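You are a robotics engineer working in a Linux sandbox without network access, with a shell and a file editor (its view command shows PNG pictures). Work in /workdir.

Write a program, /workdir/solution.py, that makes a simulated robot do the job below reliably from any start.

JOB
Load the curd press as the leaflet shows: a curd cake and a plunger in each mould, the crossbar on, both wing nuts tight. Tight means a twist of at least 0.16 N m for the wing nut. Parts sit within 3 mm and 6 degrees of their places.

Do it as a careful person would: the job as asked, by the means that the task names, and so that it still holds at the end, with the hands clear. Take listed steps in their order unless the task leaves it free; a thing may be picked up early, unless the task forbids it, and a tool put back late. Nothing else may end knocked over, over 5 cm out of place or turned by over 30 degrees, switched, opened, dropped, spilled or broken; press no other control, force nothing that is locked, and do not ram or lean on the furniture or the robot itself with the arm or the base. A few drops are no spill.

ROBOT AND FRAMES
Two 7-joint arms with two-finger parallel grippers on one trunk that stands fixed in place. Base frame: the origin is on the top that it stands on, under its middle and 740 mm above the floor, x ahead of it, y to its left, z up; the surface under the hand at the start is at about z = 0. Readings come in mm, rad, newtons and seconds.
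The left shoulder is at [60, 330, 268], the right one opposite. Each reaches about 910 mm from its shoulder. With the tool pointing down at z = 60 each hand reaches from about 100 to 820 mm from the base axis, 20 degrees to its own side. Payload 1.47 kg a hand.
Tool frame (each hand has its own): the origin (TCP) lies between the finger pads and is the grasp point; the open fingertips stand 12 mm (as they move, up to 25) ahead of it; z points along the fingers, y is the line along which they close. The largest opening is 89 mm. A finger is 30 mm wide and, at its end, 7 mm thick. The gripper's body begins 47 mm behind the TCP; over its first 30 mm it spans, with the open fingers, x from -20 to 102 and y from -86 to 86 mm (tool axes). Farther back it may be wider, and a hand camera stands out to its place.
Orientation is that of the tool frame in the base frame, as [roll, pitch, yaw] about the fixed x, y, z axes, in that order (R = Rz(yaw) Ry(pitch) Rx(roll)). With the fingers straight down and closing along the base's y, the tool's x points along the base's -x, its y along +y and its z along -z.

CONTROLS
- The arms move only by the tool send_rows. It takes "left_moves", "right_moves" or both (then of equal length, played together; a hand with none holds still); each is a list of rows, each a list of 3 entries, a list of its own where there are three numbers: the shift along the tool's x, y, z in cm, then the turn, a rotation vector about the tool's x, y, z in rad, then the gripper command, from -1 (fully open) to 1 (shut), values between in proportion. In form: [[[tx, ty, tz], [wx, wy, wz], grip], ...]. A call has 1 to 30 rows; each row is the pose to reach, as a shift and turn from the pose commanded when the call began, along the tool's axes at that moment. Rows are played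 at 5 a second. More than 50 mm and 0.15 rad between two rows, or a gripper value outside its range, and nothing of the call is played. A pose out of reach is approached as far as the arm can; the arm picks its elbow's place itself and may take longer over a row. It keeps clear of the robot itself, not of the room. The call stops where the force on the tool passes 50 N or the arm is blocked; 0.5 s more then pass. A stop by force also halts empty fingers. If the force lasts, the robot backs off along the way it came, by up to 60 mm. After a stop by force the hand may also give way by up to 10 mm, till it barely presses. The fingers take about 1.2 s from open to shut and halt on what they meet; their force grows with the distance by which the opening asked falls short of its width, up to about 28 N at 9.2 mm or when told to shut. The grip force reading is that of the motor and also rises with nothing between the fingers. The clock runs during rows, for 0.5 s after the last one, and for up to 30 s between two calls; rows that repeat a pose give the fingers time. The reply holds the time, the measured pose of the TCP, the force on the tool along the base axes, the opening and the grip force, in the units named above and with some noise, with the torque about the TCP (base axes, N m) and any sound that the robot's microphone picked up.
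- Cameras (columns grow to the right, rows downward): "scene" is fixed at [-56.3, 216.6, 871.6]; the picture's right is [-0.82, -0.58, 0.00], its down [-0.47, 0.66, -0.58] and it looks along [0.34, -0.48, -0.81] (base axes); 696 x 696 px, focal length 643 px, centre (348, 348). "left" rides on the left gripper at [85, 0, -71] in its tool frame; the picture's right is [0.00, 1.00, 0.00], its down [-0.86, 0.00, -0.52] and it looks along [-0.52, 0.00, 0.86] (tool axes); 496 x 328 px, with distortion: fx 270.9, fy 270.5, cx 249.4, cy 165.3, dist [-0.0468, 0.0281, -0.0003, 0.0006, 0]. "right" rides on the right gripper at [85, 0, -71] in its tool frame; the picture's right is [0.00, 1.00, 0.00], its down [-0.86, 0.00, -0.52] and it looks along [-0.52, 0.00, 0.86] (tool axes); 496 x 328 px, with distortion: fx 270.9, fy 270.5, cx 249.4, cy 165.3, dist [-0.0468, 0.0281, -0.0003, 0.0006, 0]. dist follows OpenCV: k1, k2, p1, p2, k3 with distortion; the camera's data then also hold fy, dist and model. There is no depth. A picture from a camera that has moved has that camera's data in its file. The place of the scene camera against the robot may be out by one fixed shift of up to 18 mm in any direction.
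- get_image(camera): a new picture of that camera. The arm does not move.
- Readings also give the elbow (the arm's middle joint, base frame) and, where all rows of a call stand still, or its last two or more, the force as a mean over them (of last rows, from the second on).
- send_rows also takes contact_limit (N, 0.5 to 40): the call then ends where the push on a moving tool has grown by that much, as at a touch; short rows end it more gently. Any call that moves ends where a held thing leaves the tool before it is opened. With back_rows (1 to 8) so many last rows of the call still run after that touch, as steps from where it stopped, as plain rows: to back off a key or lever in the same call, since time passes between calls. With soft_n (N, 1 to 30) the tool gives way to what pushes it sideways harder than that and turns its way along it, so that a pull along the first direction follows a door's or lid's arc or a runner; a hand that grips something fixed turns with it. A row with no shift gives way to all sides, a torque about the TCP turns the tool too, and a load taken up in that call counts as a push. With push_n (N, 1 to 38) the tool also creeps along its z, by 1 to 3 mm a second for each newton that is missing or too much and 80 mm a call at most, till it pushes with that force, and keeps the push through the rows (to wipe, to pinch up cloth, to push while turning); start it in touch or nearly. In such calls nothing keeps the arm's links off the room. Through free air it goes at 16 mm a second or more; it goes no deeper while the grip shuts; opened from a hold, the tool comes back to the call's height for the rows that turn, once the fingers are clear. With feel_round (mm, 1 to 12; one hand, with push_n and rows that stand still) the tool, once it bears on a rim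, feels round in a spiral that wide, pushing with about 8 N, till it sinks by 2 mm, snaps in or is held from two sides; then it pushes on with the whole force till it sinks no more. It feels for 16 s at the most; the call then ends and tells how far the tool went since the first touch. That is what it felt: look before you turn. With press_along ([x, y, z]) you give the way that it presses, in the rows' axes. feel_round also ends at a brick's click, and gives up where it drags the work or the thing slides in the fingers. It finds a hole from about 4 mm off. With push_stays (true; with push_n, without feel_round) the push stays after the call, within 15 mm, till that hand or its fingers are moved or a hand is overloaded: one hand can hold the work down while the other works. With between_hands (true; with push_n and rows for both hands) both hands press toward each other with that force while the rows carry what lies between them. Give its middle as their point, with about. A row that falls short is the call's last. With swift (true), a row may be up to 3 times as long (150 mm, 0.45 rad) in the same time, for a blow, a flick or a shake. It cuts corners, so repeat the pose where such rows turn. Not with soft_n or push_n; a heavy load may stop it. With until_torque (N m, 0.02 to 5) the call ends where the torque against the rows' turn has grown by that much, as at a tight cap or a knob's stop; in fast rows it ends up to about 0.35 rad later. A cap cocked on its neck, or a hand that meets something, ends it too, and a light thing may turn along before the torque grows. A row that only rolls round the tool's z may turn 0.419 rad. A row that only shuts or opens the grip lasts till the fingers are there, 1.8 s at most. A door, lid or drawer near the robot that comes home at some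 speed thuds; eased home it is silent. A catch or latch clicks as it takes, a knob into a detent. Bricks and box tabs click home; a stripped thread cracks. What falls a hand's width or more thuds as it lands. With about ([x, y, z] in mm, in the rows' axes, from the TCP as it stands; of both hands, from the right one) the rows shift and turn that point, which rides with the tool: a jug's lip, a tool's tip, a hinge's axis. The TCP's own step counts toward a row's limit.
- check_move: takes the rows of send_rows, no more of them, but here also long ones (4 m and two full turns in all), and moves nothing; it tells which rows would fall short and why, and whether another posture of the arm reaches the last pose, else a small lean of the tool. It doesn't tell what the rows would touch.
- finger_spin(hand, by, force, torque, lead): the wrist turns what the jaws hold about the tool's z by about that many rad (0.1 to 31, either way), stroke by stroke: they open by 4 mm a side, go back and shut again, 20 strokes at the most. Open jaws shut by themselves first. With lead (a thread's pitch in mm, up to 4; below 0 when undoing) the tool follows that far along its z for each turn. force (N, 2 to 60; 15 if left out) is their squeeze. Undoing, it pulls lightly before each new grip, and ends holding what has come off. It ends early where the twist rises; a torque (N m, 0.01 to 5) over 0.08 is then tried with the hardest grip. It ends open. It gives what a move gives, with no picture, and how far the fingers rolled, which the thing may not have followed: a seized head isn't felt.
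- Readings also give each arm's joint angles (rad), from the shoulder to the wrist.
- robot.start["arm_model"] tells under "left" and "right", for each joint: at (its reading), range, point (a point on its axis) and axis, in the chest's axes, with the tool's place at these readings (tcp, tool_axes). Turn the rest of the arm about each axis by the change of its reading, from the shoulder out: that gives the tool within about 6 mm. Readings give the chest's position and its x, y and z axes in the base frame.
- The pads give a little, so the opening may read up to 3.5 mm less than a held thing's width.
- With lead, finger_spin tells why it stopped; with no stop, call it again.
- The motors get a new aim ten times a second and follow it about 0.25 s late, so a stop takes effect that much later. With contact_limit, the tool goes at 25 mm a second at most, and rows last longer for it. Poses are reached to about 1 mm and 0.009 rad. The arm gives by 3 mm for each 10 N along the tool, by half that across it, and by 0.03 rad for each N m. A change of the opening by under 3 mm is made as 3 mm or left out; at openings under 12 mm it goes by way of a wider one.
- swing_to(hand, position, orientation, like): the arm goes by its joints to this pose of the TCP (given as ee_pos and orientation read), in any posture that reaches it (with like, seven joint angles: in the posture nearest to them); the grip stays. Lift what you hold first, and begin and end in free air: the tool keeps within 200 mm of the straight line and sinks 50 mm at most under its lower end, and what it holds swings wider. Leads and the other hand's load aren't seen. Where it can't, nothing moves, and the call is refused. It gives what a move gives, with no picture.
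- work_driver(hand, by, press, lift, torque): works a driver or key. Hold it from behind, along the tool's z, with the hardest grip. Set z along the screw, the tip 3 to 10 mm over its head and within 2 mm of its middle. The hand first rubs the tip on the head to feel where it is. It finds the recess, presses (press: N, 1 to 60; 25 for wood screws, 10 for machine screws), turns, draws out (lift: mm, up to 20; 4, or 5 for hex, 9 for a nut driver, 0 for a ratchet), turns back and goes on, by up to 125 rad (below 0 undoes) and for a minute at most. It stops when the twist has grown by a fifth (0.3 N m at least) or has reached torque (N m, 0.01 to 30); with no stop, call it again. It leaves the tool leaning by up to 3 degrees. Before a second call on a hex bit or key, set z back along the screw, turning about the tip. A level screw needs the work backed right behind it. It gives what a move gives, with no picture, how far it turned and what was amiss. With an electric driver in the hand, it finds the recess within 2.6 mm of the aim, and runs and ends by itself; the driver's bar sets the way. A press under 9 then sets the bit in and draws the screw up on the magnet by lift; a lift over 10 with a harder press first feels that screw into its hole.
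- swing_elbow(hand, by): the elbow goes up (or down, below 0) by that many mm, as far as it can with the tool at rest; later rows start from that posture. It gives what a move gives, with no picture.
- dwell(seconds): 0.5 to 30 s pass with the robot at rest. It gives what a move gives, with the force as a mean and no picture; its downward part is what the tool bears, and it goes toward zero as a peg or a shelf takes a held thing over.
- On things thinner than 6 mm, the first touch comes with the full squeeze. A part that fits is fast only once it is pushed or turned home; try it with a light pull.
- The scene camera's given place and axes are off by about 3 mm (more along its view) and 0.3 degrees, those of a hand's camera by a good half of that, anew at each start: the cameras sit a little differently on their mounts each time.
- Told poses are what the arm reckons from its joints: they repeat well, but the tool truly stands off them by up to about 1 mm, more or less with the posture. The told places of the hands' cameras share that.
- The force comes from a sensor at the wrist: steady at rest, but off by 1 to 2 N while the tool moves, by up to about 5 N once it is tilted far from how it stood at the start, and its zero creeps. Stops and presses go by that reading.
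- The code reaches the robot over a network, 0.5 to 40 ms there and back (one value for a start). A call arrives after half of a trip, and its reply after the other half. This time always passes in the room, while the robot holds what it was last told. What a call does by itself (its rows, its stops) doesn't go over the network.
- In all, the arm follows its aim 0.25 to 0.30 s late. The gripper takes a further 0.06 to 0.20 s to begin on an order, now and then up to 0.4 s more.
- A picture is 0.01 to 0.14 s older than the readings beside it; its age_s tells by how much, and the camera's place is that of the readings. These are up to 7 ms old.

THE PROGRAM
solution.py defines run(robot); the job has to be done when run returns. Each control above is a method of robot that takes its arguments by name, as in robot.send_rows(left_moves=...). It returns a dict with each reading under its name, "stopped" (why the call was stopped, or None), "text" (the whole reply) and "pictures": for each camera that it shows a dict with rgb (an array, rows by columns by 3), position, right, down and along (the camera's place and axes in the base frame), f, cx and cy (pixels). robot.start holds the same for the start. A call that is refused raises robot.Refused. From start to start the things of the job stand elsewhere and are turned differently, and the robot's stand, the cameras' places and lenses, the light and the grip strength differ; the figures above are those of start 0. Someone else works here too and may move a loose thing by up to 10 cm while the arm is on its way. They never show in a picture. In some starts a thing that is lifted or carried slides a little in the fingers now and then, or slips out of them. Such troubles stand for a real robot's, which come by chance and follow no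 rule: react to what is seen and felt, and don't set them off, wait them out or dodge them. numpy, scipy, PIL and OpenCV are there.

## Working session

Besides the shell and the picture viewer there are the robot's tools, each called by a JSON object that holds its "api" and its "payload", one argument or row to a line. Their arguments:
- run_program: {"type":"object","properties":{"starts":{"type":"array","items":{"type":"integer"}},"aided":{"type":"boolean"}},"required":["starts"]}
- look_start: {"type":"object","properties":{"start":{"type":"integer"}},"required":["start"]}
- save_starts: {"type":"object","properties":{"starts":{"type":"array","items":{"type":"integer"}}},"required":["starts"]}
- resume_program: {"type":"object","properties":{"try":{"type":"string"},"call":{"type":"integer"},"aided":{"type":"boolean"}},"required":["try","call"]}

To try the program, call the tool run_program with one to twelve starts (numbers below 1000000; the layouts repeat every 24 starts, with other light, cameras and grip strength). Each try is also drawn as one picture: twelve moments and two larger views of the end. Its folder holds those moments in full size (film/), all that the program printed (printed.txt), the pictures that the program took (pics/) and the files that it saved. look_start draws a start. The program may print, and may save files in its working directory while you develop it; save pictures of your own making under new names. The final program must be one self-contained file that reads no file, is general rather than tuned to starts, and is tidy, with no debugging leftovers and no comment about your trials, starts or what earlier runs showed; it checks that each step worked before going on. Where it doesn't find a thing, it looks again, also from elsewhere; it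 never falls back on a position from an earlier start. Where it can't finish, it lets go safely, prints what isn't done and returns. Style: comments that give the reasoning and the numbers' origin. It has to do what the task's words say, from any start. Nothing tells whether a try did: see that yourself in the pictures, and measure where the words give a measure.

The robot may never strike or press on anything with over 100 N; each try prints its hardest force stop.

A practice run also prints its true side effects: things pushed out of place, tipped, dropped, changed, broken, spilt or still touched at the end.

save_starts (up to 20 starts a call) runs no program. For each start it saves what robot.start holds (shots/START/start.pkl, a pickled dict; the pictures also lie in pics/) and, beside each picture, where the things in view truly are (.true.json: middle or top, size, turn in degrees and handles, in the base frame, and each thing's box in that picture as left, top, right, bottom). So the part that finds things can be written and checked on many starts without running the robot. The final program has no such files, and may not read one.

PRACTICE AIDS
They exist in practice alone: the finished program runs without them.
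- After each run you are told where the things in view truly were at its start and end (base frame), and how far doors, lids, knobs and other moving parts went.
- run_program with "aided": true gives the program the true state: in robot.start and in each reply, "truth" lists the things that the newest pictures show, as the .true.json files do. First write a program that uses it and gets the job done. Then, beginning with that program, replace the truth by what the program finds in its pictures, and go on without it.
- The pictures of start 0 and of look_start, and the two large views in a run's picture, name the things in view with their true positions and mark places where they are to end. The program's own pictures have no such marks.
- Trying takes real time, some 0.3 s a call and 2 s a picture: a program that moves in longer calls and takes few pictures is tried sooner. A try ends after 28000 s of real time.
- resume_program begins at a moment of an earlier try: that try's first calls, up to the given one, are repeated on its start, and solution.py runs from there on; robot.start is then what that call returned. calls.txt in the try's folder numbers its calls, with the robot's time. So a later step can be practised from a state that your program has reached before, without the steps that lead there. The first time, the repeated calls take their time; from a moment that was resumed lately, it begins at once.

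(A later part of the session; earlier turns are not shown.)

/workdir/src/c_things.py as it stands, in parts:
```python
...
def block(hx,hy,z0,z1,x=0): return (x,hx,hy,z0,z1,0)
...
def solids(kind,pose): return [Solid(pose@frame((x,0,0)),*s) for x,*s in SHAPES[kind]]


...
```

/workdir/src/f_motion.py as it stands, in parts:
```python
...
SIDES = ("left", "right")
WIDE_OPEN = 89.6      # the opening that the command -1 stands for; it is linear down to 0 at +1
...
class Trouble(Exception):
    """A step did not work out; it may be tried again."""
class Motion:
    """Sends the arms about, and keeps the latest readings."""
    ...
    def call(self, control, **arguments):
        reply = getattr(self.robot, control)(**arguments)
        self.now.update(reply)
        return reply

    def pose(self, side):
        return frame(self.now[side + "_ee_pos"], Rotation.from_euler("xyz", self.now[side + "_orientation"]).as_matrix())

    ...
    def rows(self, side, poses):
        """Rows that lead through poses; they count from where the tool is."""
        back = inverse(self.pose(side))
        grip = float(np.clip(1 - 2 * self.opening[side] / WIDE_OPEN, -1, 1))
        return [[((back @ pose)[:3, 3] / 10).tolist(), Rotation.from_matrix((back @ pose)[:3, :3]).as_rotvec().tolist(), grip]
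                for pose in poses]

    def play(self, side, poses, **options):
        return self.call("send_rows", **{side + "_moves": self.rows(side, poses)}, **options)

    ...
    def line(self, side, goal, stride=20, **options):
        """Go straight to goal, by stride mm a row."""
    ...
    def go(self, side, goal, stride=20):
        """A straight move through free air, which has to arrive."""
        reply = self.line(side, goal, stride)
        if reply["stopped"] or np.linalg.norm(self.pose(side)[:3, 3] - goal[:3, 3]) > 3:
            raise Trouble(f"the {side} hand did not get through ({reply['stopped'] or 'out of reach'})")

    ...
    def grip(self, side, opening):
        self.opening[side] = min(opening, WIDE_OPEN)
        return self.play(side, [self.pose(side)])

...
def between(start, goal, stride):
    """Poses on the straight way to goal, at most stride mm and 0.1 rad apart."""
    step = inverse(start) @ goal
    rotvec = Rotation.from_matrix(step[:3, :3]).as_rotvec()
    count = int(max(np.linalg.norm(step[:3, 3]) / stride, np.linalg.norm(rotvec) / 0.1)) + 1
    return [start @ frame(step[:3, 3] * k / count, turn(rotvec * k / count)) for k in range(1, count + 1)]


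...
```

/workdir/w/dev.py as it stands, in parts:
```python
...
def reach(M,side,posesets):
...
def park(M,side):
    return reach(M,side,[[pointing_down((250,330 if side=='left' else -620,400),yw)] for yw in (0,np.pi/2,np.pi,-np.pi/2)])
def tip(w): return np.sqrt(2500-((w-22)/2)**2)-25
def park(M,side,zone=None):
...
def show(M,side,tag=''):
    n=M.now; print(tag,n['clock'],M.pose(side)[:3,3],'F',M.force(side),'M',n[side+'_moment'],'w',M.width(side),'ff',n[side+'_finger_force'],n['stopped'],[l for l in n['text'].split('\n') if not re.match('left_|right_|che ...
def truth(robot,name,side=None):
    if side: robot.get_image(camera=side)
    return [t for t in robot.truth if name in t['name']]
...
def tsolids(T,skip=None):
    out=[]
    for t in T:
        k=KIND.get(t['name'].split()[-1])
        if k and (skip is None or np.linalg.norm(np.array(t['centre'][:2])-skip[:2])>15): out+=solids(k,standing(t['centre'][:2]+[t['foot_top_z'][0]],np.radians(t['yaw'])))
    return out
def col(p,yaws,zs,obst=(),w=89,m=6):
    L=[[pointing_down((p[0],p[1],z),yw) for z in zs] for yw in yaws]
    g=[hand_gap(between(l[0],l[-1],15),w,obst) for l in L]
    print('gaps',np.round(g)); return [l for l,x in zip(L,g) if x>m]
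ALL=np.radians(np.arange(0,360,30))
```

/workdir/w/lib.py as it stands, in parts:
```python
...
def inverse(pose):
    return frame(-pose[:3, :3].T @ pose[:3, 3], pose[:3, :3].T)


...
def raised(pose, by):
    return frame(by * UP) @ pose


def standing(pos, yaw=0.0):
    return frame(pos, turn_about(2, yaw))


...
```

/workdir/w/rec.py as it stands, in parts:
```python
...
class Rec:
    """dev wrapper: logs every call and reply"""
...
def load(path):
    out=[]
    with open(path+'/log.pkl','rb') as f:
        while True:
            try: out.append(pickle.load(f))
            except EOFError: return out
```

```bash
cd /workdir; cat src/c_things.py src/f_motion.py
```

```text
# ---------------------------------------------------------------- the things and the hand as solids

class Solid:
    """An upright block, or a cylinder, standing in pose."""

    def __init__(self, pose, half_x, half_y, bottom, top, corner=0):
        self.back = inverse(pose @ frame((0, 0, (bottom + top) / 2)))
        self.half, self.corner = np.array([half_x - corner, half_y - corner, (top - bottom) / 2]), corner

    def distance(self, points):
        out = abs(carry(self.back, points)) - self.half
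        flat = np.hypot(*np.moveaxis(np.maximum(out[..., :2], 0), -1, 0)) + np.minimum(out[..., :2].max(-1), 0) - self.corner
        return np.hypot(np.maximum(flat, 0), np.maximum(out[..., 2], 0)) + np.minimum(np.maximum(flat, out[..., 2]), 0)


def block(hx,hy,z0,z1,x=0): return (x,hx,hy,z0,z1,0)
def rod(r,z0,z1,x=0): return (x,r,r,z0,z1,r)
SHAPES={'press':[block(125,60,0,18),block(86,51,18,24),rod(4,18,150,100),rod(4,18,150,-100)],
 'mould':[rod(30,0,62)],'cake':[rod(25,0,42)],'plunger':[rod(26,0,8),rod(11,8,52)],'bar':[block(120,16,0,18)],'nut':[rod(9.5,0,11),block(21,2,4,21)]}
def solids(kind,pose): return [Solid(pose@frame((x,0,0)),*s) for x,*s in SHAPES[kind]]


def fingertip(opening):
    """How far the fingertips stand ahead of the TCP: they swing on 50 mm links, from 12 (open) to 25."""
    return np.sqrt(50 ** 2 - ((opening - 22) / 2) ** 2) - 25


def hand_points(opening):
    """Points on the skin of the hand, in tool axes, as measured in pictures of it."""
    def box(xs, ys, zs):
        axes = [np.linspace(a, b, int((b - a) / 8) + 2) for a, b in (xs, ys, zs)]
        points = np.stack(np.meshgrid(*axes), -1).reshape(-1, 3)
        return points[((points == points.min(0)) | (points == points.max(0))).any(1)]

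    half, tip = opening / 2, fingertip(opening)
    knuckle = np.array([0, np.interp(opening, (0, 56, 89), (46, 70, 79)), np.interp(opening, (0, 56, 89), (-40, -52, -66))])
    finger = [box((-15, 15), (half, half + 7), (tip - 10, tip)), box((-15, 15), (half, half + 12), (tip - 45, tip - 10))]
    finger += [box((-10, 10), (-7, 7), (-7, 7)) + centre for centre in np.linspace([0, half + 8, tip - 44], knuckle, 4)]
    finger = np.vstack(finger)
    camera = box((-13, 13), (-12, 12), (-13, 13)) @ turn([0, -0.54, 0]).T + (92, 0, -81)
    return np.vstack([finger, finger * (1, -1, 1), camera, np.linspace((38, 0, -113), (80, 0, -87), 8),
                      box((-22, 31), (-51, 51), (-55, -47)), box((-31, 36), (-50, 50), (-100, -80)),
                      box((-57, -32), (-16, 16), (-100, -80))])


def hand_gap(poses, opening, obstacles):
    """The least gap between the hand, in any of the poses, and the obstacles."""
    skin = hand_points(opening)
    points = np.concatenate([carry(pose, skin) for pose in poses])
    return min([solid.distance(points).min() for solid in obstacles], default=np.inf)


# ---------------------------------------------------------------- moving the arms

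SIDES = ("left", "right")
WIDE_OPEN = 89.6      # the opening that the command -1 stands for; it is linear down to 0 at +1
OWN_GAP = 20          # the robot halts a row at about this gap in the sphere model
CRUISE_FLOOR = 170    # between places, hands and loads stay above the press's posts (150 high)
UNSEEN_FLOOR = 300    # and elbows stay above whatever stands round the work place


class Trouble(Exception):
    """A step did not work out; it may be tried again."""


class Motion:
    """Sends the arms about, and keeps the latest readings."""

    def __init__(self, robot):
        self.robot = robot
        self.now = dict(robot.start)
        self.arms = {side: Arm(side, robot.start) for side in SIDES}
        self.opening = {side: WIDE_OPEN for side in SIDES}
        self.load = {side: np.zeros((0, 4)) for side in SIDES}   # spheres round what is held, in tool axes
        self.tall = []                                           # solids that stand above the cruise floor
        self.random = np.random.default_rng(0)

    def call(self, control, **arguments):
        reply = getattr(self.robot, control)(**arguments)
        self.now.update(reply)
        return reply

    def pose(self, side):
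        return frame(self.now[side + "_ee_pos"], Rotation.from_euler("xyz", self.now[side + "_orientation"]).as_matrix())

    def joints(self, side):
        return np.array(self.now[side + "_joint angles"], float)

    def width(self, side):
        return self.now[side + "_gripper_width"]

    def force(self, side):
        return np.array(self.now[side + "_contact_force"], float)

    # ---- rows

    def rows(self, side, poses):
        """Rows that lead through poses; they count from where the tool is."""
        back = inverse(self.pose(side))
        grip = float(np.clip(1 - 2 * self.opening[side] / WIDE_OPEN, -1, 1))
        return [[((back @ pose)[:3, 3] / 10).tolist(), Rotation.from_matrix((back @ pose)[:3, :3]).as_rotvec().tolist(), grip]
                for pose in poses]

    def play(self, side, poses, **options):
        return self.call("send_rows", **{side + "_moves": self.rows(side, poses)}, **options)

    def in_reach(self, side, poses):
        return "short" not in self.robot.check_move(**{side + "_moves": self.rows(side, poses)})["text"]

    def line(self, side, goal, stride=20, **options):
        """Go straight to goal, by stride mm a row."""
        poses = between(self.pose(side), goal, stride)
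        for first in range(0, len(poses), 30):
            reply = self.play(side, poses[first:first + 30], **options)
            if reply["stopped"]:
                break
        return reply

    def go(self, side, goal, stride=20):
        """A straight move through free air, which has to arrive."""
        reply = self.line(side, goal, stride)
        if reply["stopped"] or np.linalg.norm(self.pose(side)[:3, 3] - goal[:3, 3]) > 3:
            raise Trouble(f"the {side} hand did not get through ({reply['stopped'] or 'out of reach'})")

    def settle(self, side, goal):
        """As go, and then take out what the arm fell short by."""
        for _ in range(3):
            self.go(side, goal)
            miss = inverse(goal) @ self.pose(side)
            if np.linalg.norm(miss[:3, 3]) < 0.25 and Rotation.from_matrix(miss[:3, :3]).magnitude() < 0.002:
                break

    def grip(self, side, opening):
        self.opening[side] = min(opening, WIDE_OPEN)
        return self.play(side, [self.pose(side)])

    # ---- swings

    def slack(self, side, q, cruising=True):
        """By how much the postures q beat the wanted gaps; below 0 they don't."""
        arm, other = self.arms[side], SIDES[side == "left"]
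        spheres = arm.spheres(q)
        bottom = spheres[..., 2] - spheres[..., 3]
        outer = spheres[:, arm.link >= 7]
        if cruising and len(self.load[side]):
            tools = arm.tool(q)
            held = np.einsum("nij,sj->nsi", tools[:, :3, :3], self.load[side][:, :3]) + tools[:, None, :3, 3]
            held = np.concatenate([held, np.broadcast_to(self.load[side][:, 3:], held.shape[:2] + (1,))], -1)
            outer = np.concatenate([outer, held], 1)
        checked = np.concatenate([spheres[:, (arm.link >= 3) & (arm.link < 7)], outer[:, :None if cruising else 0]], 1)
        gaps = [arm.own_gap(spheres) - OWN_GAP, 500 * (arm.stop_gap(q) - 0.04),
                gap_between(spheres[:, arm.link >= 3], self.arms[other].spheres(self.joints(other))[0]) - OWN_GAP,
                bottom[:, (arm.link == 3) | (arm.link == 4)].min(1) - UNSEEN_FLOOR,
                (checked[..., 2] - checked[..., 3]).min(1) - CRUISE_FLOOR]
        if cruising:
            gaps.append(gap_between(outer, spheres[:, arm.link <= 2]) - OWN_GAP)
            gaps.append(gap_between(outer, MAST) - OWN_GAP)
        gaps += [(solid.distance(checked[..., :3]) - checked[..., 3]).min(1) - 25 for solid in self.tall]
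        return np.minimum.reduce(gaps)

    def hop_is_clear(self, side, a, b, least):
        q = np.linspace(a, b, int(abs(b - a).max() / 0.06) + 2)
        return self.slack(side, q[len(q) // 2][None])[0] >= least and self.slack(side, q).min() >= least

    def route(self, side, goal):
        """Postures that lead to goal by straight hops in joint space: two trees that grow toward each other."""
        arm, start = self.arms[side], self.joints(side)
        least = min(0, self.slack(side, np.array([start, goal])).min()) - 2
        if self.hop_is_clear(side, start, goal, least):
            return [goal]
        trees = [[[start]], [[goal]]]
        for attempt in range(1500):
            grown, other = trees[attempt % 2], trees[1 - attempt % 2]
            aim = start + self.random.random(7) * (goal - start) + self.random.normal(0, 0.25 + attempt / 1000, 7)
            aim = np.clip(aim, arm.low + 0.1, arm.high - 0.1)
            branch = min(grown, key=lambda path: np.linalg.norm(path[-1] - aim))
            aim = branch[-1] + (aim - branch[-1]) * min(1, 1.0 / np.linalg.norm(aim - branch[-1]))
            if not self.hop_is_clear(side, branch[-1], aim, least):
                continue
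            grown.append(branch + [aim])
            partner = min(other, key=lambda path: np.linalg.norm(path[-1] - aim))
            if self.hop_is_clear(side, aim, partner[-1], least):
                path = (grown[-1] + partner[::-1])[::-1 if attempt % 2 else 1]
                short, at = [], 0
                while at < len(path) - 1:
                    at = next(i for i in range(len(path) - 1, at, -1)
                              if i == at + 1 or self.hop_is_clear(side, path[at], path[i], least))
                    short.append(path[at])
                return short
        raise Trouble(f"no clear way for the {side} arm")

    def swing(self, side, goal):
        """Take the arm to the posture goal, in hops short enough for swing_to to go straight."""
        for corner in self.route(side, goal):
            start = self.joints(side)
            for q in np.linspace(start, corner, int(abs(corner - start).max() / 1.2) + 2)[1:]:
                pose = self.arms[side].tool(q)[0]
                try:
                    reply = self.call("swing_to", hand=side, position=pose[:3, 3].tolist(), like=q.tolist(),
                                      orientation=Rotation.from_matrix(pose[:3, :3]).as_euler("xyz").tolist())
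                except self.robot.Refused as refusal:
                    raise Trouble(f"the {side} arm would not swing ({refusal})")
                if reply["stopped"]:
                    raise Trouble(f"the {side} arm was stopped ({reply['stopped']})")

    def ways(self, side, poses):
        """The postures at poses[0] from which rows get through all of poses, with a cost for tight ones."""
        arm = self.arms[side]
        q = arm.postures(poses[-1], 0.12)
        if len(q):
            q = q[self.slack(side, q, len(poses) == 1) >= 0]
        if not len(q):
            return q, np.zeros(0)
        path, arrived = arm.follow(q, poses[::-1])
        slack = np.minimum.reduce([self.slack(side, postures, False) for postures in path] + [self.slack(side, path[-1])])
        good = arrived & (slack >= 0)
        room = np.min([arm.own_gap(arm.spheres(postures)) for postures in path[[0, -1]]], 0) - OWN_GAP
        cost = np.maximum(0, 25 - room) / 8 + 8 * np.maximum(0, 0.3 - arm.stop_gap(path).min(0))
        return path[-1][good], cost[good]


def between(start, goal, stride):
    """Poses on the straight way to goal, at most stride mm and 0.1 rad apart."""
    step = inverse(start) @ goal
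    rotvec = Rotation.from_matrix(step[:3, :3]).as_rotvec()
    count = int(max(np.linalg.norm(step[:3, 3]) / stride, np.linalg.norm(rotvec) / 0.1)) + 1
    return [start @ frame(step[:3, 3] * k / count, turn(rotvec * k / count)) for k in range(1, count + 1)]


def effort(a, b):
    """The joint motion between postures; the last joint's counts less, as it only rolls the hand."""
    return np.linalg.norm((a - b) * [1, 1, 1, 1, 1, 1, 0.5], axis=-1)
```

```bash
cd /workdir; cat w/rec.py w/dev.py w/sheet.py w/rect.py w/lg.py w/build.py; cat solution.py
```

```text
import pickle, time, numpy as np
class Rec:
    """dev wrapper: logs every call and reply"""
    def __init__(self, robot):
        self._r=robot; self.start=robot.start; self.Refused=robot.Refused; self.f=open('log.pkl','wb'); self.n=0
        self.truth=robot.start.get('truth'); self.tag=''
        pickle.dump(('start',{},dict(robot.start),''),self.f)
    def __getattr__(self,name):
        def call(**kw):
            self.n+=1
            try: r=getattr(self._r,name)(**kw)
            except self.Refused as e:
                pickle.dump((name,kw,{'refused':str(e)},self.tag),self.f); self.f.flush(); raise
            if r.get('truth') is not None: self.truth=r['truth']
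            pickle.dump((name,kw,r,self.tag),self.f); self.f.flush()
            return r
        return call
def load(path):
    out=[]
    with open(path+'/log.pkl','rb') as f:
        while True:
            try: out.append(pickle.load(f))
            except EOFError: return out
import sys,re,time; sys.path.insert(0,'/workdir/w')
from lib import *
from rec import Rec
np.set_printoptions(precision=2,suppress=True,linewidth=200)
def reach(M,side,posesets):
    best=None
    for poses in posesets:
        q,c=M.ways(side,poses)
        if len(q):
            c=c+effort(q,M.joints(side)); i=c.argmin()
            if best is None or c[i]<best[0]: best=(c[i],q[i],poses)
    if best is None: print('unreachable',side,posesets[0][-1][:3,3]); return None
    try: M.swing(side,best[1])
    except Trouble as e: print(e); return None
    return best[2]
def view(c,yaw,lean):
    R=pointing_down((0,0,0),yaw)[:3,:3]@turn([0,lean,0])
    return frame(np.array(c)-R@[85,0,-71],R)
def park(M,side):
    return reach(M,side,[[pointing_down((250,330 if side=='left' else -620,400),yw)] for yw in (0,np.pi/2,np.pi,-np.pi/2)])
def tip(w): return np.sqrt(2500-((w-22)/2)**2)-25
def park(M,side,zone=None):
    arm=M.arms[side]; best=None
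    zone=np.array([[x,y,z,60] for x in (200,320) for y in (-370,-250,-100,50) for z in (150,270,400)]) if zone is None else zone
    for bearing in np.radians([0,30,60,85]):
        b=bearing*(1 if side=='left' else -1)
        for yw in (0,np.pi/2,np.pi,-np.pi/2):
            p=arm.shoulder+[330*np.cos(b),330*np.sin(b),160]
            q,c=M.ways(side,[pointing_down(p,yw)])
            if not len(q): continue
            S=arm.spheres(q); g=gap_between(S[:,arm.link>=2],zone)
            c=c+0.5*effort(q,M.joints(side))+np.maximum(0,45-g)/5; i=c.argmin()
            if best is None or c[i]<best[0]: best=(c[i],q[i],g[i])
    print('park',side,best); M.swing(side,best[1])
def show(M,side,tag=''):
    n=M.now; print(tag,n['clock'],M.pose(side)[:3,3],'F',M.force(side),'M',n[side+'_moment'],'w',M.width(side),'ff',n[side+'_finger_force'],n['stopped'],[l for l in n['text'].split('\n') if not re.match('left_|right_|chest|clock|left joints|right joints',l)])
def truth(robot,name,side=None):
    if side: robot.get_image(camera=side)
    return [t for t in robot.truth if name in t['name']]
KIND={'base':'press','mould':'mould','cake':'cake','plunger':'plunger','crossbar':'bar','nut':'nut'}
def tsolids(T,skip=None):
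    out=[]
    for t in T:
        k=KIND.get(t['name'].split()[-1])
        if k and (skip is None or np.linalg.norm(np.array(t['centre'][:2])-skip[:2])>15): out+=solids(k,standing(t['centre'][:2]+[t['foot_top_z'][0]],np.radians(t['yaw'])))
    return out
def col(p,yaws,zs,obst=(),w=89,m=6):
    L=[[pointing_down((p[0],p[1],z),yw) for z in zs] for yw in yaws]
    g=[hand_gap(between(l[0],l[-1],15),w,obst) for l in L]
    print('gaps',np.round(g)); return [l for l,x in zip(L,g) if x>m]
ALL=np.radians(np.arange(0,360,30))
import sys,cv2,numpy as np; sys.path.insert(0,'/workdir/w')
from rec import load
import glob
def pics(path):
    out=[]
    for i,(n,kw,r,tag) in enumerate(load(path)):
        if n=='get_image':
            for c,p in r['pictures'].items(): out.append((i,tag,c,p))
    return out
if __name__=='__main__':
    P=pics(sys.argv[1]); 
    if len(sys.argv)>2: P=[P[int(i)] for i in sys.argv[2].split(',')]
    S=float(sys.argv[3]) if len(sys.argv)>3 else 1
    n=int(4/S); ims=[]
    for k,(i,tag,c,p) in enumerate(P):
        im=cv2.resize(p['rgb'][...,::-1],(int(496*S),int(328*S)),interpolation=cv2.INTER_CUBIC); cv2.putText(im,f'{k} #{i} {tag} {c}',(3,14),0,0.5,(0,255,255),1); ims.append(im)
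    while len(ims)%n: ims.append(ims[0]*0)
    cv2.imwrite('/workdir/w/a.png',np.vstack([np.hstack(ims[i:i+n]) for i in range(0,len(ims),n)]))
import sys,cv2; sys.path.insert(0,'/workdir/w')
from lib import *
from sheet import pics
def rect(p,o,u,v,ru,rv,S=3,grid=10):
    U,V=np.meshgrid(np.arange(*ru,1/S),np.arange(*rv,1/S))
    P=o+U[...,None]*u+V[...,None]*v-p['position']
    x=P@p['right']/(P@p['along']); y=P@p['down']/(P@p['along']); r2=x*x+y*y; k=1+p['dist'][0]*r2+p['dist'][1]*r2*r2
    im=cv2.remap(p['rgb'][...,::-1].copy(),(p['cx']+p['f']*x*k).astype('f4'),(p['cy']+p['fy']*y*k).astype('f4'),cv2.INTER_CUBIC)
    o2=im.copy()
    for a in range(-400,400,grid):
        if ru[0]<=a<ru[1]:
            cv2.line(o2,(int((a-ru[0])*S),0),(int((a-ru[0])*S),2000),(0,255,0) if a else (0,0,255),1)
        if rv[0]<=a<rv[1]: cv2.line(o2,(0,int((a-rv[0])*S)),(2000,int((a-rv[0])*S)),(0,255,0) if a else (0,0,255),1)
    im=cv2.addWeighted(im,0.65,o2,0.35,0)
    for a in range(-400,400,2*grid):
        if ru[0]<=a<ru[1]: cv2.putText(im,str(a),(int((a-ru[0])*S),12),0,0.4,(0,0,255))
        if rv[0]<=a<rv[1]: cv2.putText(im,str(a),(0,int((a-rv[0])*S)),0,0.4,(0,0,255))
    return im
def tile(ims,W=1900,name='/workdir/w/a.png'):
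    x=y=h=0; pos=[]
    for im in ims:
        if x+im.shape[1]>W: x=0;y+=h;h=0
        pos.append((x,y)); x+=im.shape[1]; h=max(h,im.shape[0])
    out=np.zeros((y+h,max(p[0]+i.shape[1] for p,i in zip(pos,ims)),3),'u1')
    for (x,y),im in zip(pos,ims): out[y:y+im.shape[0],x:x+im.shape[1]]=im
    cv2.imwrite(name,out)
if __name__=='__main__':
    P=[p[3] for p in pics('runs/009_start7')]
    B=standing((187,164,0),np.radians(23)); X,Y,Z=B[:3,:3].T; o=B[:3,3]
    ims=[rect(P[23],o+20*Z,X,Y,(-140,140),(-75,75),3.3),rect(P[23],o,X,-Z,(-140,140),(-160,0),3.3)]
    B=standing((218,390,10),np.radians(-89)); X,Y,Z=B[:3,:3].T; o=B[:3,3]
    ims+=[rect(P[21],o,X,-Z,(-30,30),(-35,15),8,5),rect(P[21],o+11*Z,X,Y,(-30,30),(-25,25),8,5)]
    B=standing((158,421,36),np.radians(-89)); X,Y,Z=B[:3,:3].T; o=B[:3,3]
    ims+=[rect(P[18],o,X,Y,(-135,135),(-50,50),3.3)]
    B=standing((312,-148,10),0); o=B[:3,3]; d=unit((o-P[33]['position'])*[1,1,0]); X=np.cross(d,Z)
    ims+=[rect(P[33],o,X,-Z,(-40,40),(-90,50),3.3),rect(P[33],o+8*Z,X,d,(-40,40),(-50,90),3.3),rect(P[33],o+52*Z,X,d,(-40,40),(-90,50),3.3)]
    B=standing((312,-50,10),0); o=B[:3,3]; d=unit((o-P[31]['position'])*[1,1,0]); X=np.cross(d,Z)
    ims+=[rect(P[31],o+62*Z,X,d,(-40,40),(-70,40),4.5)]
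    B=standing((274,464,10),0); o=B[:3,3]; d=unit((o-P[15]['position'])*[1,1,0]); X=np.cross(d,Z)
    ims+=[rect(P[15],o+42*Z,X,d,(-40,40),(-70,40),4.5)]
    tile(ims)
import sys,re,glob; sys.path.insert(0,'/workdir/w')
from rec import load
import numpy as np
d=sys.argv[1]; a=int(sys.argv[2]); b=int(sys.argv[3]) if len(sys.argv)>3 else 10**6
for i,(n,kw,r,tag) in enumerate(load(d)):
    if not a<=i<=b: continue
    s='left' if 'left_moves' in kw or kw.get('hand')=='left' or kw.get('camera')=='left' else 'right' if n!='dwell' else s0
    s0=s
    k={x:v for x,v in kw.items() if 'moves' not in x and x not in('like','position','orientation','hand')}
    if n=='send_rows': rows=kw[s+'_moves']; k['rows']=(len(rows),np.round(rows[-1][0],2).tolist(),np.round(rows[-1][1],2).tolist(),round((1-rows[-1][2])*44.8,1))
    if 'clock' in r: print(i,tag,n,s,k,r['clock'],r[s+'_ee_pos'],'F',r[s+'_contact_force'],'M',r[s+'_moment'],'w',r[s+'_gripper_width'],r[s+'_finger_force'],(r['stopped'] or '')[:110],[l[:200] for l in r['text'].split('\n') if not re.match('left_|right_|chest|clock|left joints|right joints|stopped',l)] or '')
    else: print(i,tag,n,s,k,r.get('text',r.get('refused'))[:150])
import glob,sys
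src=''.join(open(f).read() for f in sorted(glob.glob('/workdir/src/*.py')))
open('/workdir/w/lib.py','w').write(src)
if len(sys.argv)>1 and sys.argv[1]=='final': open('/workdir/solution.py','w').write(src)
import sys; sys.path.insert(0,'/workdir/w')
from dev import *
def run(robot):
    robot=Rec(robot); 
    if 'arm_model' not in robot.start:
        import pickle; robot.start['arm_model']=pickle.load(open('/workdir/shots/0/start.pkl','rb'))['arm_model']; print('no arm model')
    M=Motion(robot); side='left'; robot.tag='cake'
    show(M,side,'start'); p0=M.pose(side)
    for w in (51,48,45,42,39):
        M.grip(side,w); M.call('dwell',seconds=0.5); show(M,side,f'grip {w}')
        if M.now['left_finger_force']>4: break
    robot.get_image(camera=side)
    M.line(side,raised(p0,60),6); show(M,side,'lift'); print(truth(robot,'cake',side))
    M.line(side,raised(p0,170),20); show(M,side,'lift'); print(truth(robot,'cake',side))
    M.load[side]=np.array([[0,0,28,33.]])
    B=standing((225,-255,0),-np.pi/2); by=-np.pi/2
    ps=reach(M,side,col((225,-298),by+ALL,np.linspace(230,90+tip(45),5),solids('press',B),62))
    M.go(side,raised(ps[-1],32)); robot.get_image(camera=side); show(M,side,'above')
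    M.line(side,ps[-1],3,contact_limit=3); show(M,side,'in')
    M.grip(side,60); show(M,side,'open'); M.load[side]=np.zeros((0,4)); M.go(side,ps[0]); print(truth(robot,'cake',side))
    ps=reach(M,side,col((295,68),ALL,np.linspace(230,36+tip(50),5),[],66))
    M.grip(side,66); M.go(side,ps[-1])
    for w in (46,43,40,37,34):
        M.grip(side,w); M.call('dwell',seconds=0.5); show(M,side,f'grip {w}'); 
        if M.now['left_finger_force']>8: break
    robot.get_image(camera=side)
    M.grip(side,66); M.go(side,ps[0]); print(truth(robot,'cake',side))
```

```bash
cd /workdir; python3 w/sheet.py runs/009_start7 0,1,2,3,4,5,6,7,15,18,21,23,24,25,31,33 1; ls shots/0 shots/0/pics; cat shots/0/pics/000_scene.true.json | head -c 2500
```

```text
shots/0:
pics
start.pkl

shots/0/pics:
000_left.json
000_left.png
000_left.true.json
000_right.json
000_right.png
000_right.true.json
000_scene.json
000_scene.png
000_scene.true.json
{"time_s": 0.0, "things": [{"name": "curd press base", "centre": [243.0, -258.0, 75.0], "size": [250.0, 120.0, 150.0], "yaw": -79.0, "tilt": 0, "foot_top_z": [0.0, 150.0], "box": [294, 273, 427, 458]}, {"name": "slotted curd mould", "centre": [262.0, -437.0, 41.0], "size": [60.0, 60.0, 62.0], "yaw": -94.0, "tilt": 0, "foot_top_z": [10.0, 72.0], "box": [396, 263, 434, 315]}, {"name": "curd cake", "centre": [288.0, -60.0, 31.0], "size": [50.0, 50.0, 42.0], "yaw": 180.0, "tilt": 0, "foot_top_z": [10.0, 52.0], "box": [240, 427, 278, 471]}, {"name": "slotted curd mould", "centre": [398.0, -522.0, 31.0], "size": [60.0, 60.0, 62.0], "yaw": 76.0, "tilt": 0, "foot_top_z": [0.0, 62.0], "box": [359, 207, 393, 255]}, {"name": "curd cake", "centre": [288.0, 24.0, 31.0], "size": [50.0, 50.0, 42.0], "yaw": 180.0, "tilt": 0, "foot_top_z": [10.0, 52.0], "box": [198, 472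, 239, 517]}, {"name": "wooden plunger", "centre": [291.0, -522.0, 36.0], "size": [52.0, 51.0, 52.0], "yaw": 170.0, "tilt": 0, "foot_top_z": [10.0, 62.0], "box": [410, 239, 439, 272]}, {"name": "press crossbar", "centre": [154.0, 20.0, 27.0], "size": [240.0, 32.0, 18.0], "yaw": -90.0, "tilt": 0, "foot_top_z": [18.0, 36.0], "box": [228, 471, 362, 640]}, {"name": "wing nut", "centre": [260.0, 91.0, 21.0], "size": [42.0, 19.0, 21.0], "yaw": 156.0, "tilt": 0, "foot_top_z": [10.0, 31.0], "box": [193, 533, 211, 563]}, {"name": "wing nut", "centre": [210.0, 9.0, 21.0], "size": [42.0, 19.0, 21.0], "yaw": -160.0, "tilt": 0, "foot_top_z": [10.0, 31.0], "box": [256, 513, 287, 531]}, {"name": "curd press leaflet", "centre": [510.0, -245.0, 133.0], "size": [420.0, 193.0, 265.0], "yaw": -89.0, "tilt": 0, "foot_top_z": [0.0, 265.0], "box": [98, 102, 347, 427]}, {"name": "cream dairy board", "centre": [230.0, 20.0, 9.0], "size": [205.0, 240.0, 18.0], "yaw": 180.0, "tilt": 0, "foot_top_z": [0.0, 18.0], "box": [139, 422, 367, 648]}, {"name": "red painted board", "centre": [265.0, -500.0, 5.0], "size": [190.0, 180.0, 10.0], "yaw": 0.0, "tilt": 0, "foot_top_z": [0.0, 10.0], "box": [358, 228, 453, 338]}]}
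```

View /workdir/w/a.png

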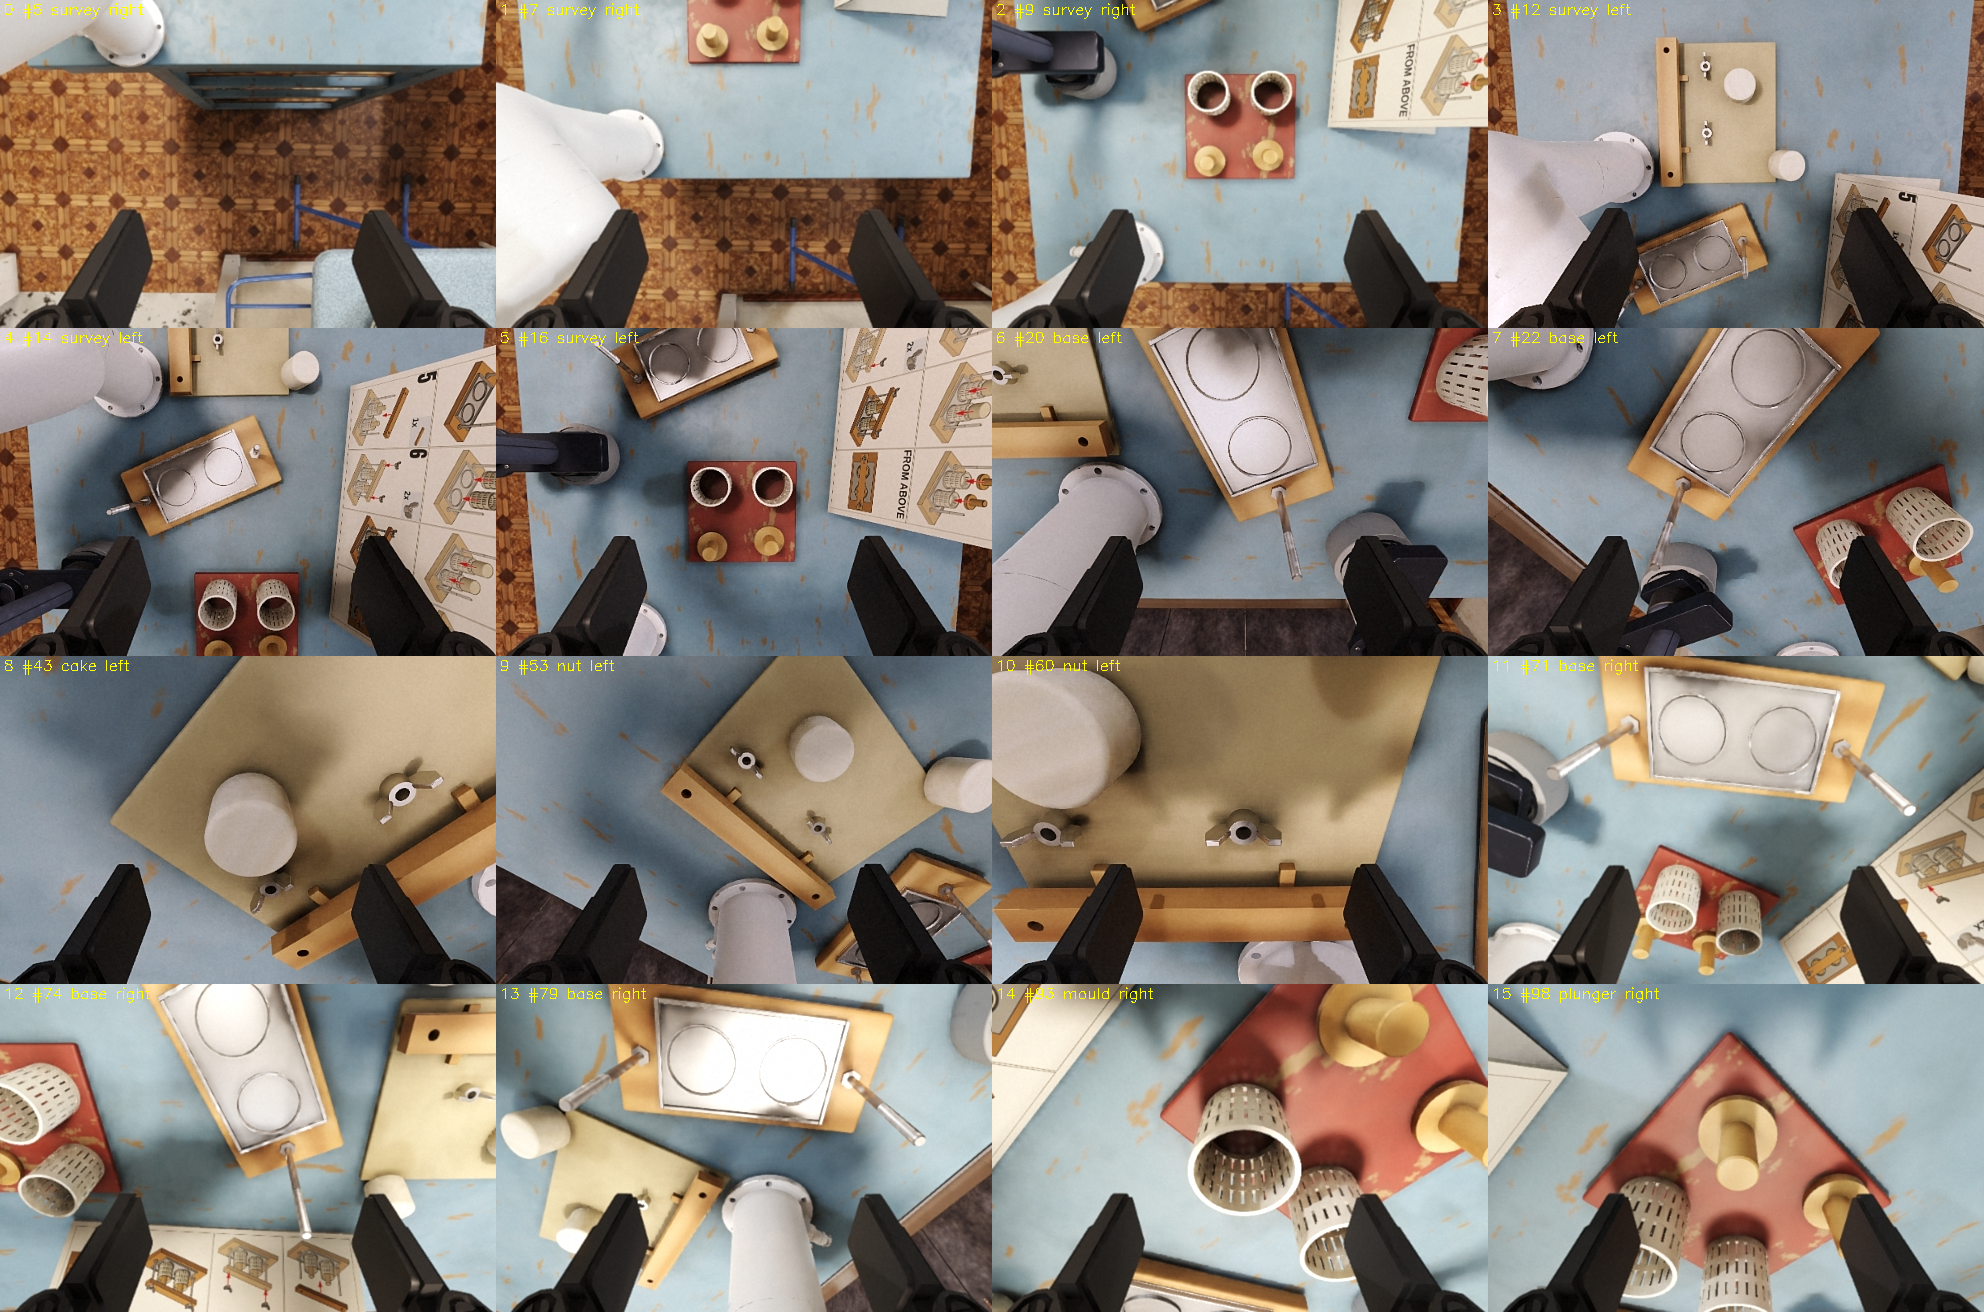

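View /workdir/start0/pics/000_scene.png

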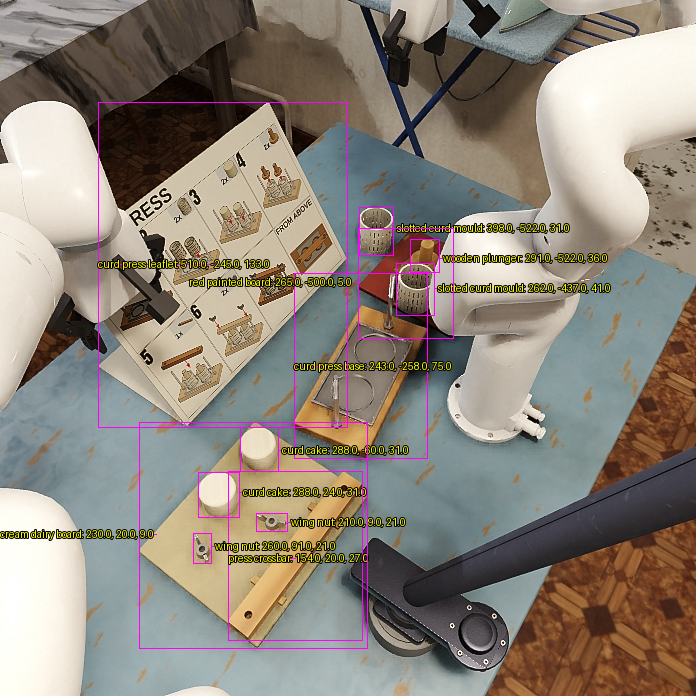

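```bash
cd /workdir; python3 - <<'E'
import sys; sys.path.insert(0,'w')
from rec import load
L=load('runs/012_start1')
for n,kw,r,t in L:
    if r.get('stopped') and 'force' in r['stopped']:
        print(n,r['text']); print(r.keys()); break
import json,glob
for s in range(24):
    T={}
    for f in glob.glob(f'shots/{s}/pics/*.true.json'):
        for t in json.load(open(f))['things']: T[(t['name'].split()[-1],tuple(t['centre']))]=t
    print(s,' '.join(f"{k[0][:4]}({t['centre'][0]:.0f},{t['centre'][1]:.0f}"+(f",y{t['yaw']:.0f}" if k[0] in('base','crossbar','leaflet') else '')+(f",t{t['tilt']}" if t['tilt'] else '')+')' for k,t in sorted(T.items()) if k[0] in('base','mould','cake','plunger','crossbar','nut','leaflet')))
E
```

```text
send_rows clock: 45.7
left_ee_pos: [390.8, 329.1, 427.6]
left_orientation: [3.142, 0.002, -1.571]
left_contact_force: [-0.2, -0.1, 0.4]
left_moment: [0.01, -0.04, 0.0]
left_gripper_width: 88.8
left_finger_force: 0.2
left_joint angles: [0.197, -0.44, -0.134, 1.883, -0.059, 1.695, -1.503]
left_elbow: [-14.9, 351.9, 554.8]
right_ee_pos: [225.0, -298.9, 84.5]
right_orientation: [3.14, -0.005, -2.094]
right_contact_force: [-0.1, -0.2, 0.8]
right_moment: [0.0, -0.01, -0.01]
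right_gripper_width: 59.2
right_finger_force: 27.0
right_joint angles: [1.335, -0.45, -0.876, 2.803, 2.606, -0.717, -0.113]
right_elbow: [77.0, -434.0, 546.0]
right joints allow a turn about the tool's z of: [0.349, -3.84]
chest position: [-0.1, 0.1, 267.9]
chest axes: [[1.0, 0.0, 0.0], [0.0, 1.0, 0.0], [0.0, 0.0, 1.0]]
stopped in row 5 (right hand): the force on the tool changed by as much as was asked; the commanded pose now lies on the row's line, as far along as the tool got
dict_keys(['stopped', 'text', 'clock', 'left_ee_pos', 'left_orientation', 'left_contact_force', 'left_moment', 'left_gripper_width', 'left_finger_force', 'left_joint angles', 'left_elbow', 'right_ee_pos', 'right_orientation', 'right_contact_force', 'right_moment', 'right_gripper_width', 'right_finger_force', 'right_joint angles', 'right_elbow', "right joints allow a turn about the tool's z of", 'chest position', 'chest axes', 'stopped in row 5 (right hand)', 'truth', 'pictures'])
0 base(243,-258,y-79) cake(288,-60) cake(288,24) cros(154,20,y-90) leaf(510,-245,y-89) moul(262,-437) moul(398,-522) nut(210,9) nut(260,91) plun(291,-522)
1 base(225,-255,y-90) cake(295,68) cake(332,-84) cros(157,17,y-89) leaf(516,-255,y-92) moul(218,-450) moul(321,-429) nut(218,-13) nut(221,74) plun(218,-548) plun(312,-548)
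2 base(239,-255,y-77) cake(290,-7) cake(362,56) cros(154,20,y-90) leaf(502,-294,y-95) moul(218,-450) moul(302,-468) nut(224,4) nut(257,67) plun(218,-548) plun(312,-548)
3 base(204,158,y-25) cake(277,314) cake(278,427) cros(157,411,y-87) moul(213,-41) moul(306,-51) nut(213,492) nut(219,382) plun(225,-140) plun(295,-149)
4 base(216,-257,y-87) cake(213,-72) cake(276,30) leaf(499,-256,y-83) moul(238,-436) moul(331,-471) nut(257,95) plun(218,-548) plun(312,-548)
5 base(277,-268,y-89) cake(306,66) cake(392,-295) cros(193,17,y-86) leaf(551,-257,y-91) moul(253,-450) moul(362,-450) nut(239,76) nut(330,-8) plun(268,-548) plun(346,-554)
6 base(193,-261,y-87) cake(277,26) cake(312,-337) cros(145,7,y-84) leaf(525,-255,y-98) moul(218,-450) moul(302,-437) nut(201,25) nut(259,86) plun(218,-548) plun(312,-548)
7 base(187,164,y23) cake(274,464) cake(352,336,t20) cros(158,421,y-89) moul(218,-50) moul(312,-50) nut(217,500) nut(218,390) plun(213,-158) plun(312,-148)
8 base(212,-247,y-92) cake(279,44) cake(332,-76,t19) cros(145,46,y-92) leaf(485,-266,y-91) moul(205,-448) moul(311,-453) nut(201,71) nut(203,11) plun(224,-557) plun(318,-550)
9 base(197,-243,y-90) cake(290,53) cake(346,-366) cros(154,20,y-90) leaf(523,-249,y-96) moul(174,-425,t17) moul(312,-450) nut(219,90) nut(247,-6) plun(218,-548) plun(312,-548)
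10 base(205,-247,y-85) cake(288,24) cake(338,-143) cros(154,20,y-90) leaf(531,-260,y-89) moul(218,-450) moul(341,-452) nut(214,-12) nut(232,66) plun(235,-559) plun(312,-548)
11 base(205,-248,y-93) cake(252,61) cake(327,-95,t14) cros(124,16,y-89) leaf(520,-297,y-91) moul(218,-450) moul(329,-441) nut(183,95) nut(184,-15) plun(218,-548) plun(312,-548)
12 base(200,-252,y-82) cake(288,24) cake(338,-142) cros(154,20,y-90) leaf(513,-255,y-83) moul(213,-457) moul(307,-454) nut(214,98) nut(226,39) plun(216,-555) plun(291,-541)
13 base(229,-209,y173) cake(275,38) cake(373,61) cros(142,22,y-85) leaf(525,-281,y-83) moul(214,-457) moul(308,-446) nut(200,74) nut(205,-4) plun(226,-555) plun(319,-543)
14 base(230,-254,y-95) cake(287,25) cake(356,-94,t14) cros(153,20,y-90) leaf(536,-271,y-83) moul(218,-450) moul(312,-450) nut(213,-12) nut(257,85) plun(235,-558) plun(312,-548)
15 
16 base(161,-164,y3) cake(167,-55,t22) cake(207,89) cros(90,77,y-90) leaf(465,-223,y-94) moul(184,-391) moul(276,-371) nut(143,52) nut(146,125) plun(179,-489) plun(257,-477)
17 base(225,-255,y-90) cake(347,-122) cros(168,28,y-90) leaf(499,-245,y-91) moul(190,-442) moul(403,-508) nut(228,-5) nut(234,45) plun(222,-544) plun(316,-547)
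18 base(240,-206,y1) cake(283,17) cake(316,-101) cros(148,15,y-91) leaf(514,-265,y-97) moul(218,-454) moul(327,-422) nut(198,20) nut(264,84) plun(237,-535) plun(320,-543)
19 base(219,-209,y176) cake(247,24) cake(321,-1) cros(146,16,y-88) leaf(514,-252,y-99) moul(179,-451) moul(295,-439) nut(203,96) nut(274,98) plun(217,-553) plun(311,-551)
20 base(220,-247,y-89) cake(267,58) cake(346,-114,t16) cros(154,20,y-90) leaf(538,-292,y-91) moul(223,-443) moul(305,-448) nut(214,98) nut(224,-12) plun(219,-541) plun(313,-544)
21 base(242,-261,y-86) cake(272,48) cake(290,-89) cros(154,20,y-90) leaf(536,-276,y-94) moul(219,-447) moul(342,-468) nut(214,-12) nut(214,98) plun(322,-552)
22 base(204,-255,y-91) cake(282,13) cake(351,-324) cros(154,20,y-90) leaf(526,-268,y-87) moul(214,-447) moul(339,-444) nut(214,-12) nut(215,73) plun(219,-523) plun(307,-545)
23 base(214,-265,y-85) cake(288,24) cake(344,-86,t23) cros(154,20,y-90) leaf(525,-258,y-86) moul(230,-457) moul(312,-450) nut(206,-8) nut(263,85) plun(242,-544) plun(312,-548)
```

```bash
cd /workdir; python3 - <<'E'
import pickle
s=pickle.load(open('shots/0/start.pkl','rb')); print(s['arm_model']['right']['range'],s['arm_model']['left']['range'])
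import re
p='src/f_motion.py'; t=open(p).read()
t=t.replace('''        self.opening = {side: WIDE_OPEN for side in SIDES}
''','''        self.aim = {side: self.pose(side) for side in SIDES}     # the poses last commanded
        self.opening = {side: WIDE_OPEN for side in SIDES}
''')
t=t.replace('''        """Rows that lead through poses; they count from where the tool is."""
        back = inverse(self.pose(side))
''','''        back = inverse(self.aim[side])
''')
t=t.replace('''        return self.call("send_rows", **{side + "_moves": self.rows(side, poses)}, **options)
''','''        reply = self.call("send_rows", **{side + "_moves": self.rows(side, poses)}, **options)
        strayed = reply["stopped"] or "push_n" in options or "soft_n" in options
        arrived = np.linalg.norm(self.pose(side)[:3, 3] - poses[-1][:3, 3]) < 4
        self.aim[side] = poses[-1] if arrived and not strayed else self.pose(side)
        return reply
''')
t=t.replace("poses = between(self.pose(side), goal, stride)","poses = between(self.aim[side], goal, stride)")
t=t.replace("return self.play(side, [self.pose(side)])","return self.play(side, [self.aim[side]])")
t=t.replace('''                if reply["stopped"]:
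                    raise Trouble(f"the {side} arm was stopped''','''                self.aim[side] = self.pose(side) if reply["stopped"] else pose
                if reply["stopped"]:
                    raise Trouble(f"the {side} arm was stopped''')
open(p,'w').write(t)
p='src/c_things.py'; t=open(p).read()
t=t.replace("block(125,60,0,18),block(86,51,18,24)","block(125,60,0,22),block(86,51,18,32)"); open(p,'w').write(t)
E
python3 w/build.py
cat > solution.py <<'E'
import sys; sys.path.insert(0,'/workdir/w')
from dev import *
def run(robot):
    robot=Rec(robot); M=Motion(robot); side='left'; robot.tag='cake'
    M.opening[side]=66; M.go(side,raised(M.pose(side),190)); 
    zone=np.array([[x,y,z,60] for x in (150,320) for y in (-370,-250,-100,50,120) for z in (150,270,400)])
    park(M,'left',zone); side='right'
    B=standing((225,-255,0),-np.pi/2); by=-np.pi/2
    for (cx,cy,cz),sy in (((332,-84,None),-298),((295,68,None),-212)):
        M.grip(side,66)
        reach(M,side,col((cx,cy),ALL,[230,200]))
        T=truth(robot,'cake',side); t=min(T,key=lambda t:np.hypot(t['centre'][0]-cx,t['centre'][1]-cy)); print(t)
        cx,cy=t['centre'][:2]; top=t['foot_top_z'][1]
        ps=reach(M,side,col((cx,cy),ALL,np.linspace(230,top-16+tip(50),5),tsolids(robot.truth,np.array([cx,cy])),66))
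        M.go(side,ps[-1],12)
        for w in (48,45,42):
            M.grip(side,w); M.call('dwell',seconds=0.5); show(M,side,f'grip {w}')
        robot.get_image(camera=side)
        M.line(side,raised(ps[-1],30),6); M.line(side,ps[0],20); show(M,side,'lift'); print(truth(robot,'cake',side))
        M.load[side]=np.array([[0,0,28,33.]])
        ps=reach(M,side,col((225,sy),by+ALL,np.linspace(230,90+tip(45),5),solids('press',B),62))
        M.go(side,raised(ps[-1],32)); print(truth(robot,'cake',side)); show(M,side,'above')
        M.line(side,ps[-1],3,contact_limit=3); show(M,side,'in'); robot.get_image(camera=side)
        M.grip(side,60); show(M,side,'open'); M.load[side]=np.zeros((0,4)); robot.get_image(camera=side); M.go(side,ps[0]); print(truth(robot,'cake',side))
    robot.tag='plunger'
    for (cx,cy),sy in (((218,-548),-298),((312,-548),-212)):
        M.grip(side,45)
        ps=reach(M,side,col((cx,cy),ALL,np.linspace(230,62-22+tip(22),5),[],45))
        M.go(side,ps[-1],12); M.grip(side,0); show(M,side,'grip'); robot.get_image(camera=side)
        M.line(side,raised(ps[-1],30),6); M.line(side,ps[0],20); show(M,side,'lift'); print(truth(robot,'plunger',side))
        M.load[side]=np.array([[0,0,28,33.]])
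        ps=reach(M,side,col((225,sy),by+ALL,np.linspace(230,68+30+tip(22)-3,5),solids('press',B),45))
        M.go(side,raised(ps[-1],30)); print(truth(robot,'plunger',side)); show(M,side,'above')
        M.line(side,ps[-1],2,contact_limit=3); show(M,side,'in'); robot.get_image(camera=side)
        if M.pose(side)[2,3]>ps[-1][2,3]+12:
            M.play(side,[M.aim[side]]*3,push_n=5,feel_round=3); show(M,side,'feel')
        M.grip(side,45); show(M,side,'open'); M.load[side]=np.zeros((0,4)); robot.get_image(camera=side); M.go(side,ps[0]); print(truth(robot,'plunger',side))
E
sed -i "s/^def truth(robot,name,side=None):/def truth(robot,name,side=None):\n    return [TT(t) for t in truth0(robot,name,side)]\nclass TT(dict):\n    def __repr__(s): return f\"{s['name'].split()[-1]}{s['centre']}y{s['yaw']}t{s['tilt']}z{s['foot_top_z']}\"\ndef truth0(robot,name,side=None):/" w/dev.py
```

```text
[[-3.05433, 3.05433], [-2.02458, 2.05949], [-3.05433, 3.05433], [-0.05236, 3.15905], [-3.05433, 3.05433], [-1.65806, 3.10669], [-3.05433, 3.05433]] [[-3.05433, 3.05433], [-2.02458, 2.05949], [-3.05433, 3.05433], [-0.05236, 3.15905], [-3.05433, 3.05433], [-1.65806, 3.10669], [-3.05433, 3.05433]]
```

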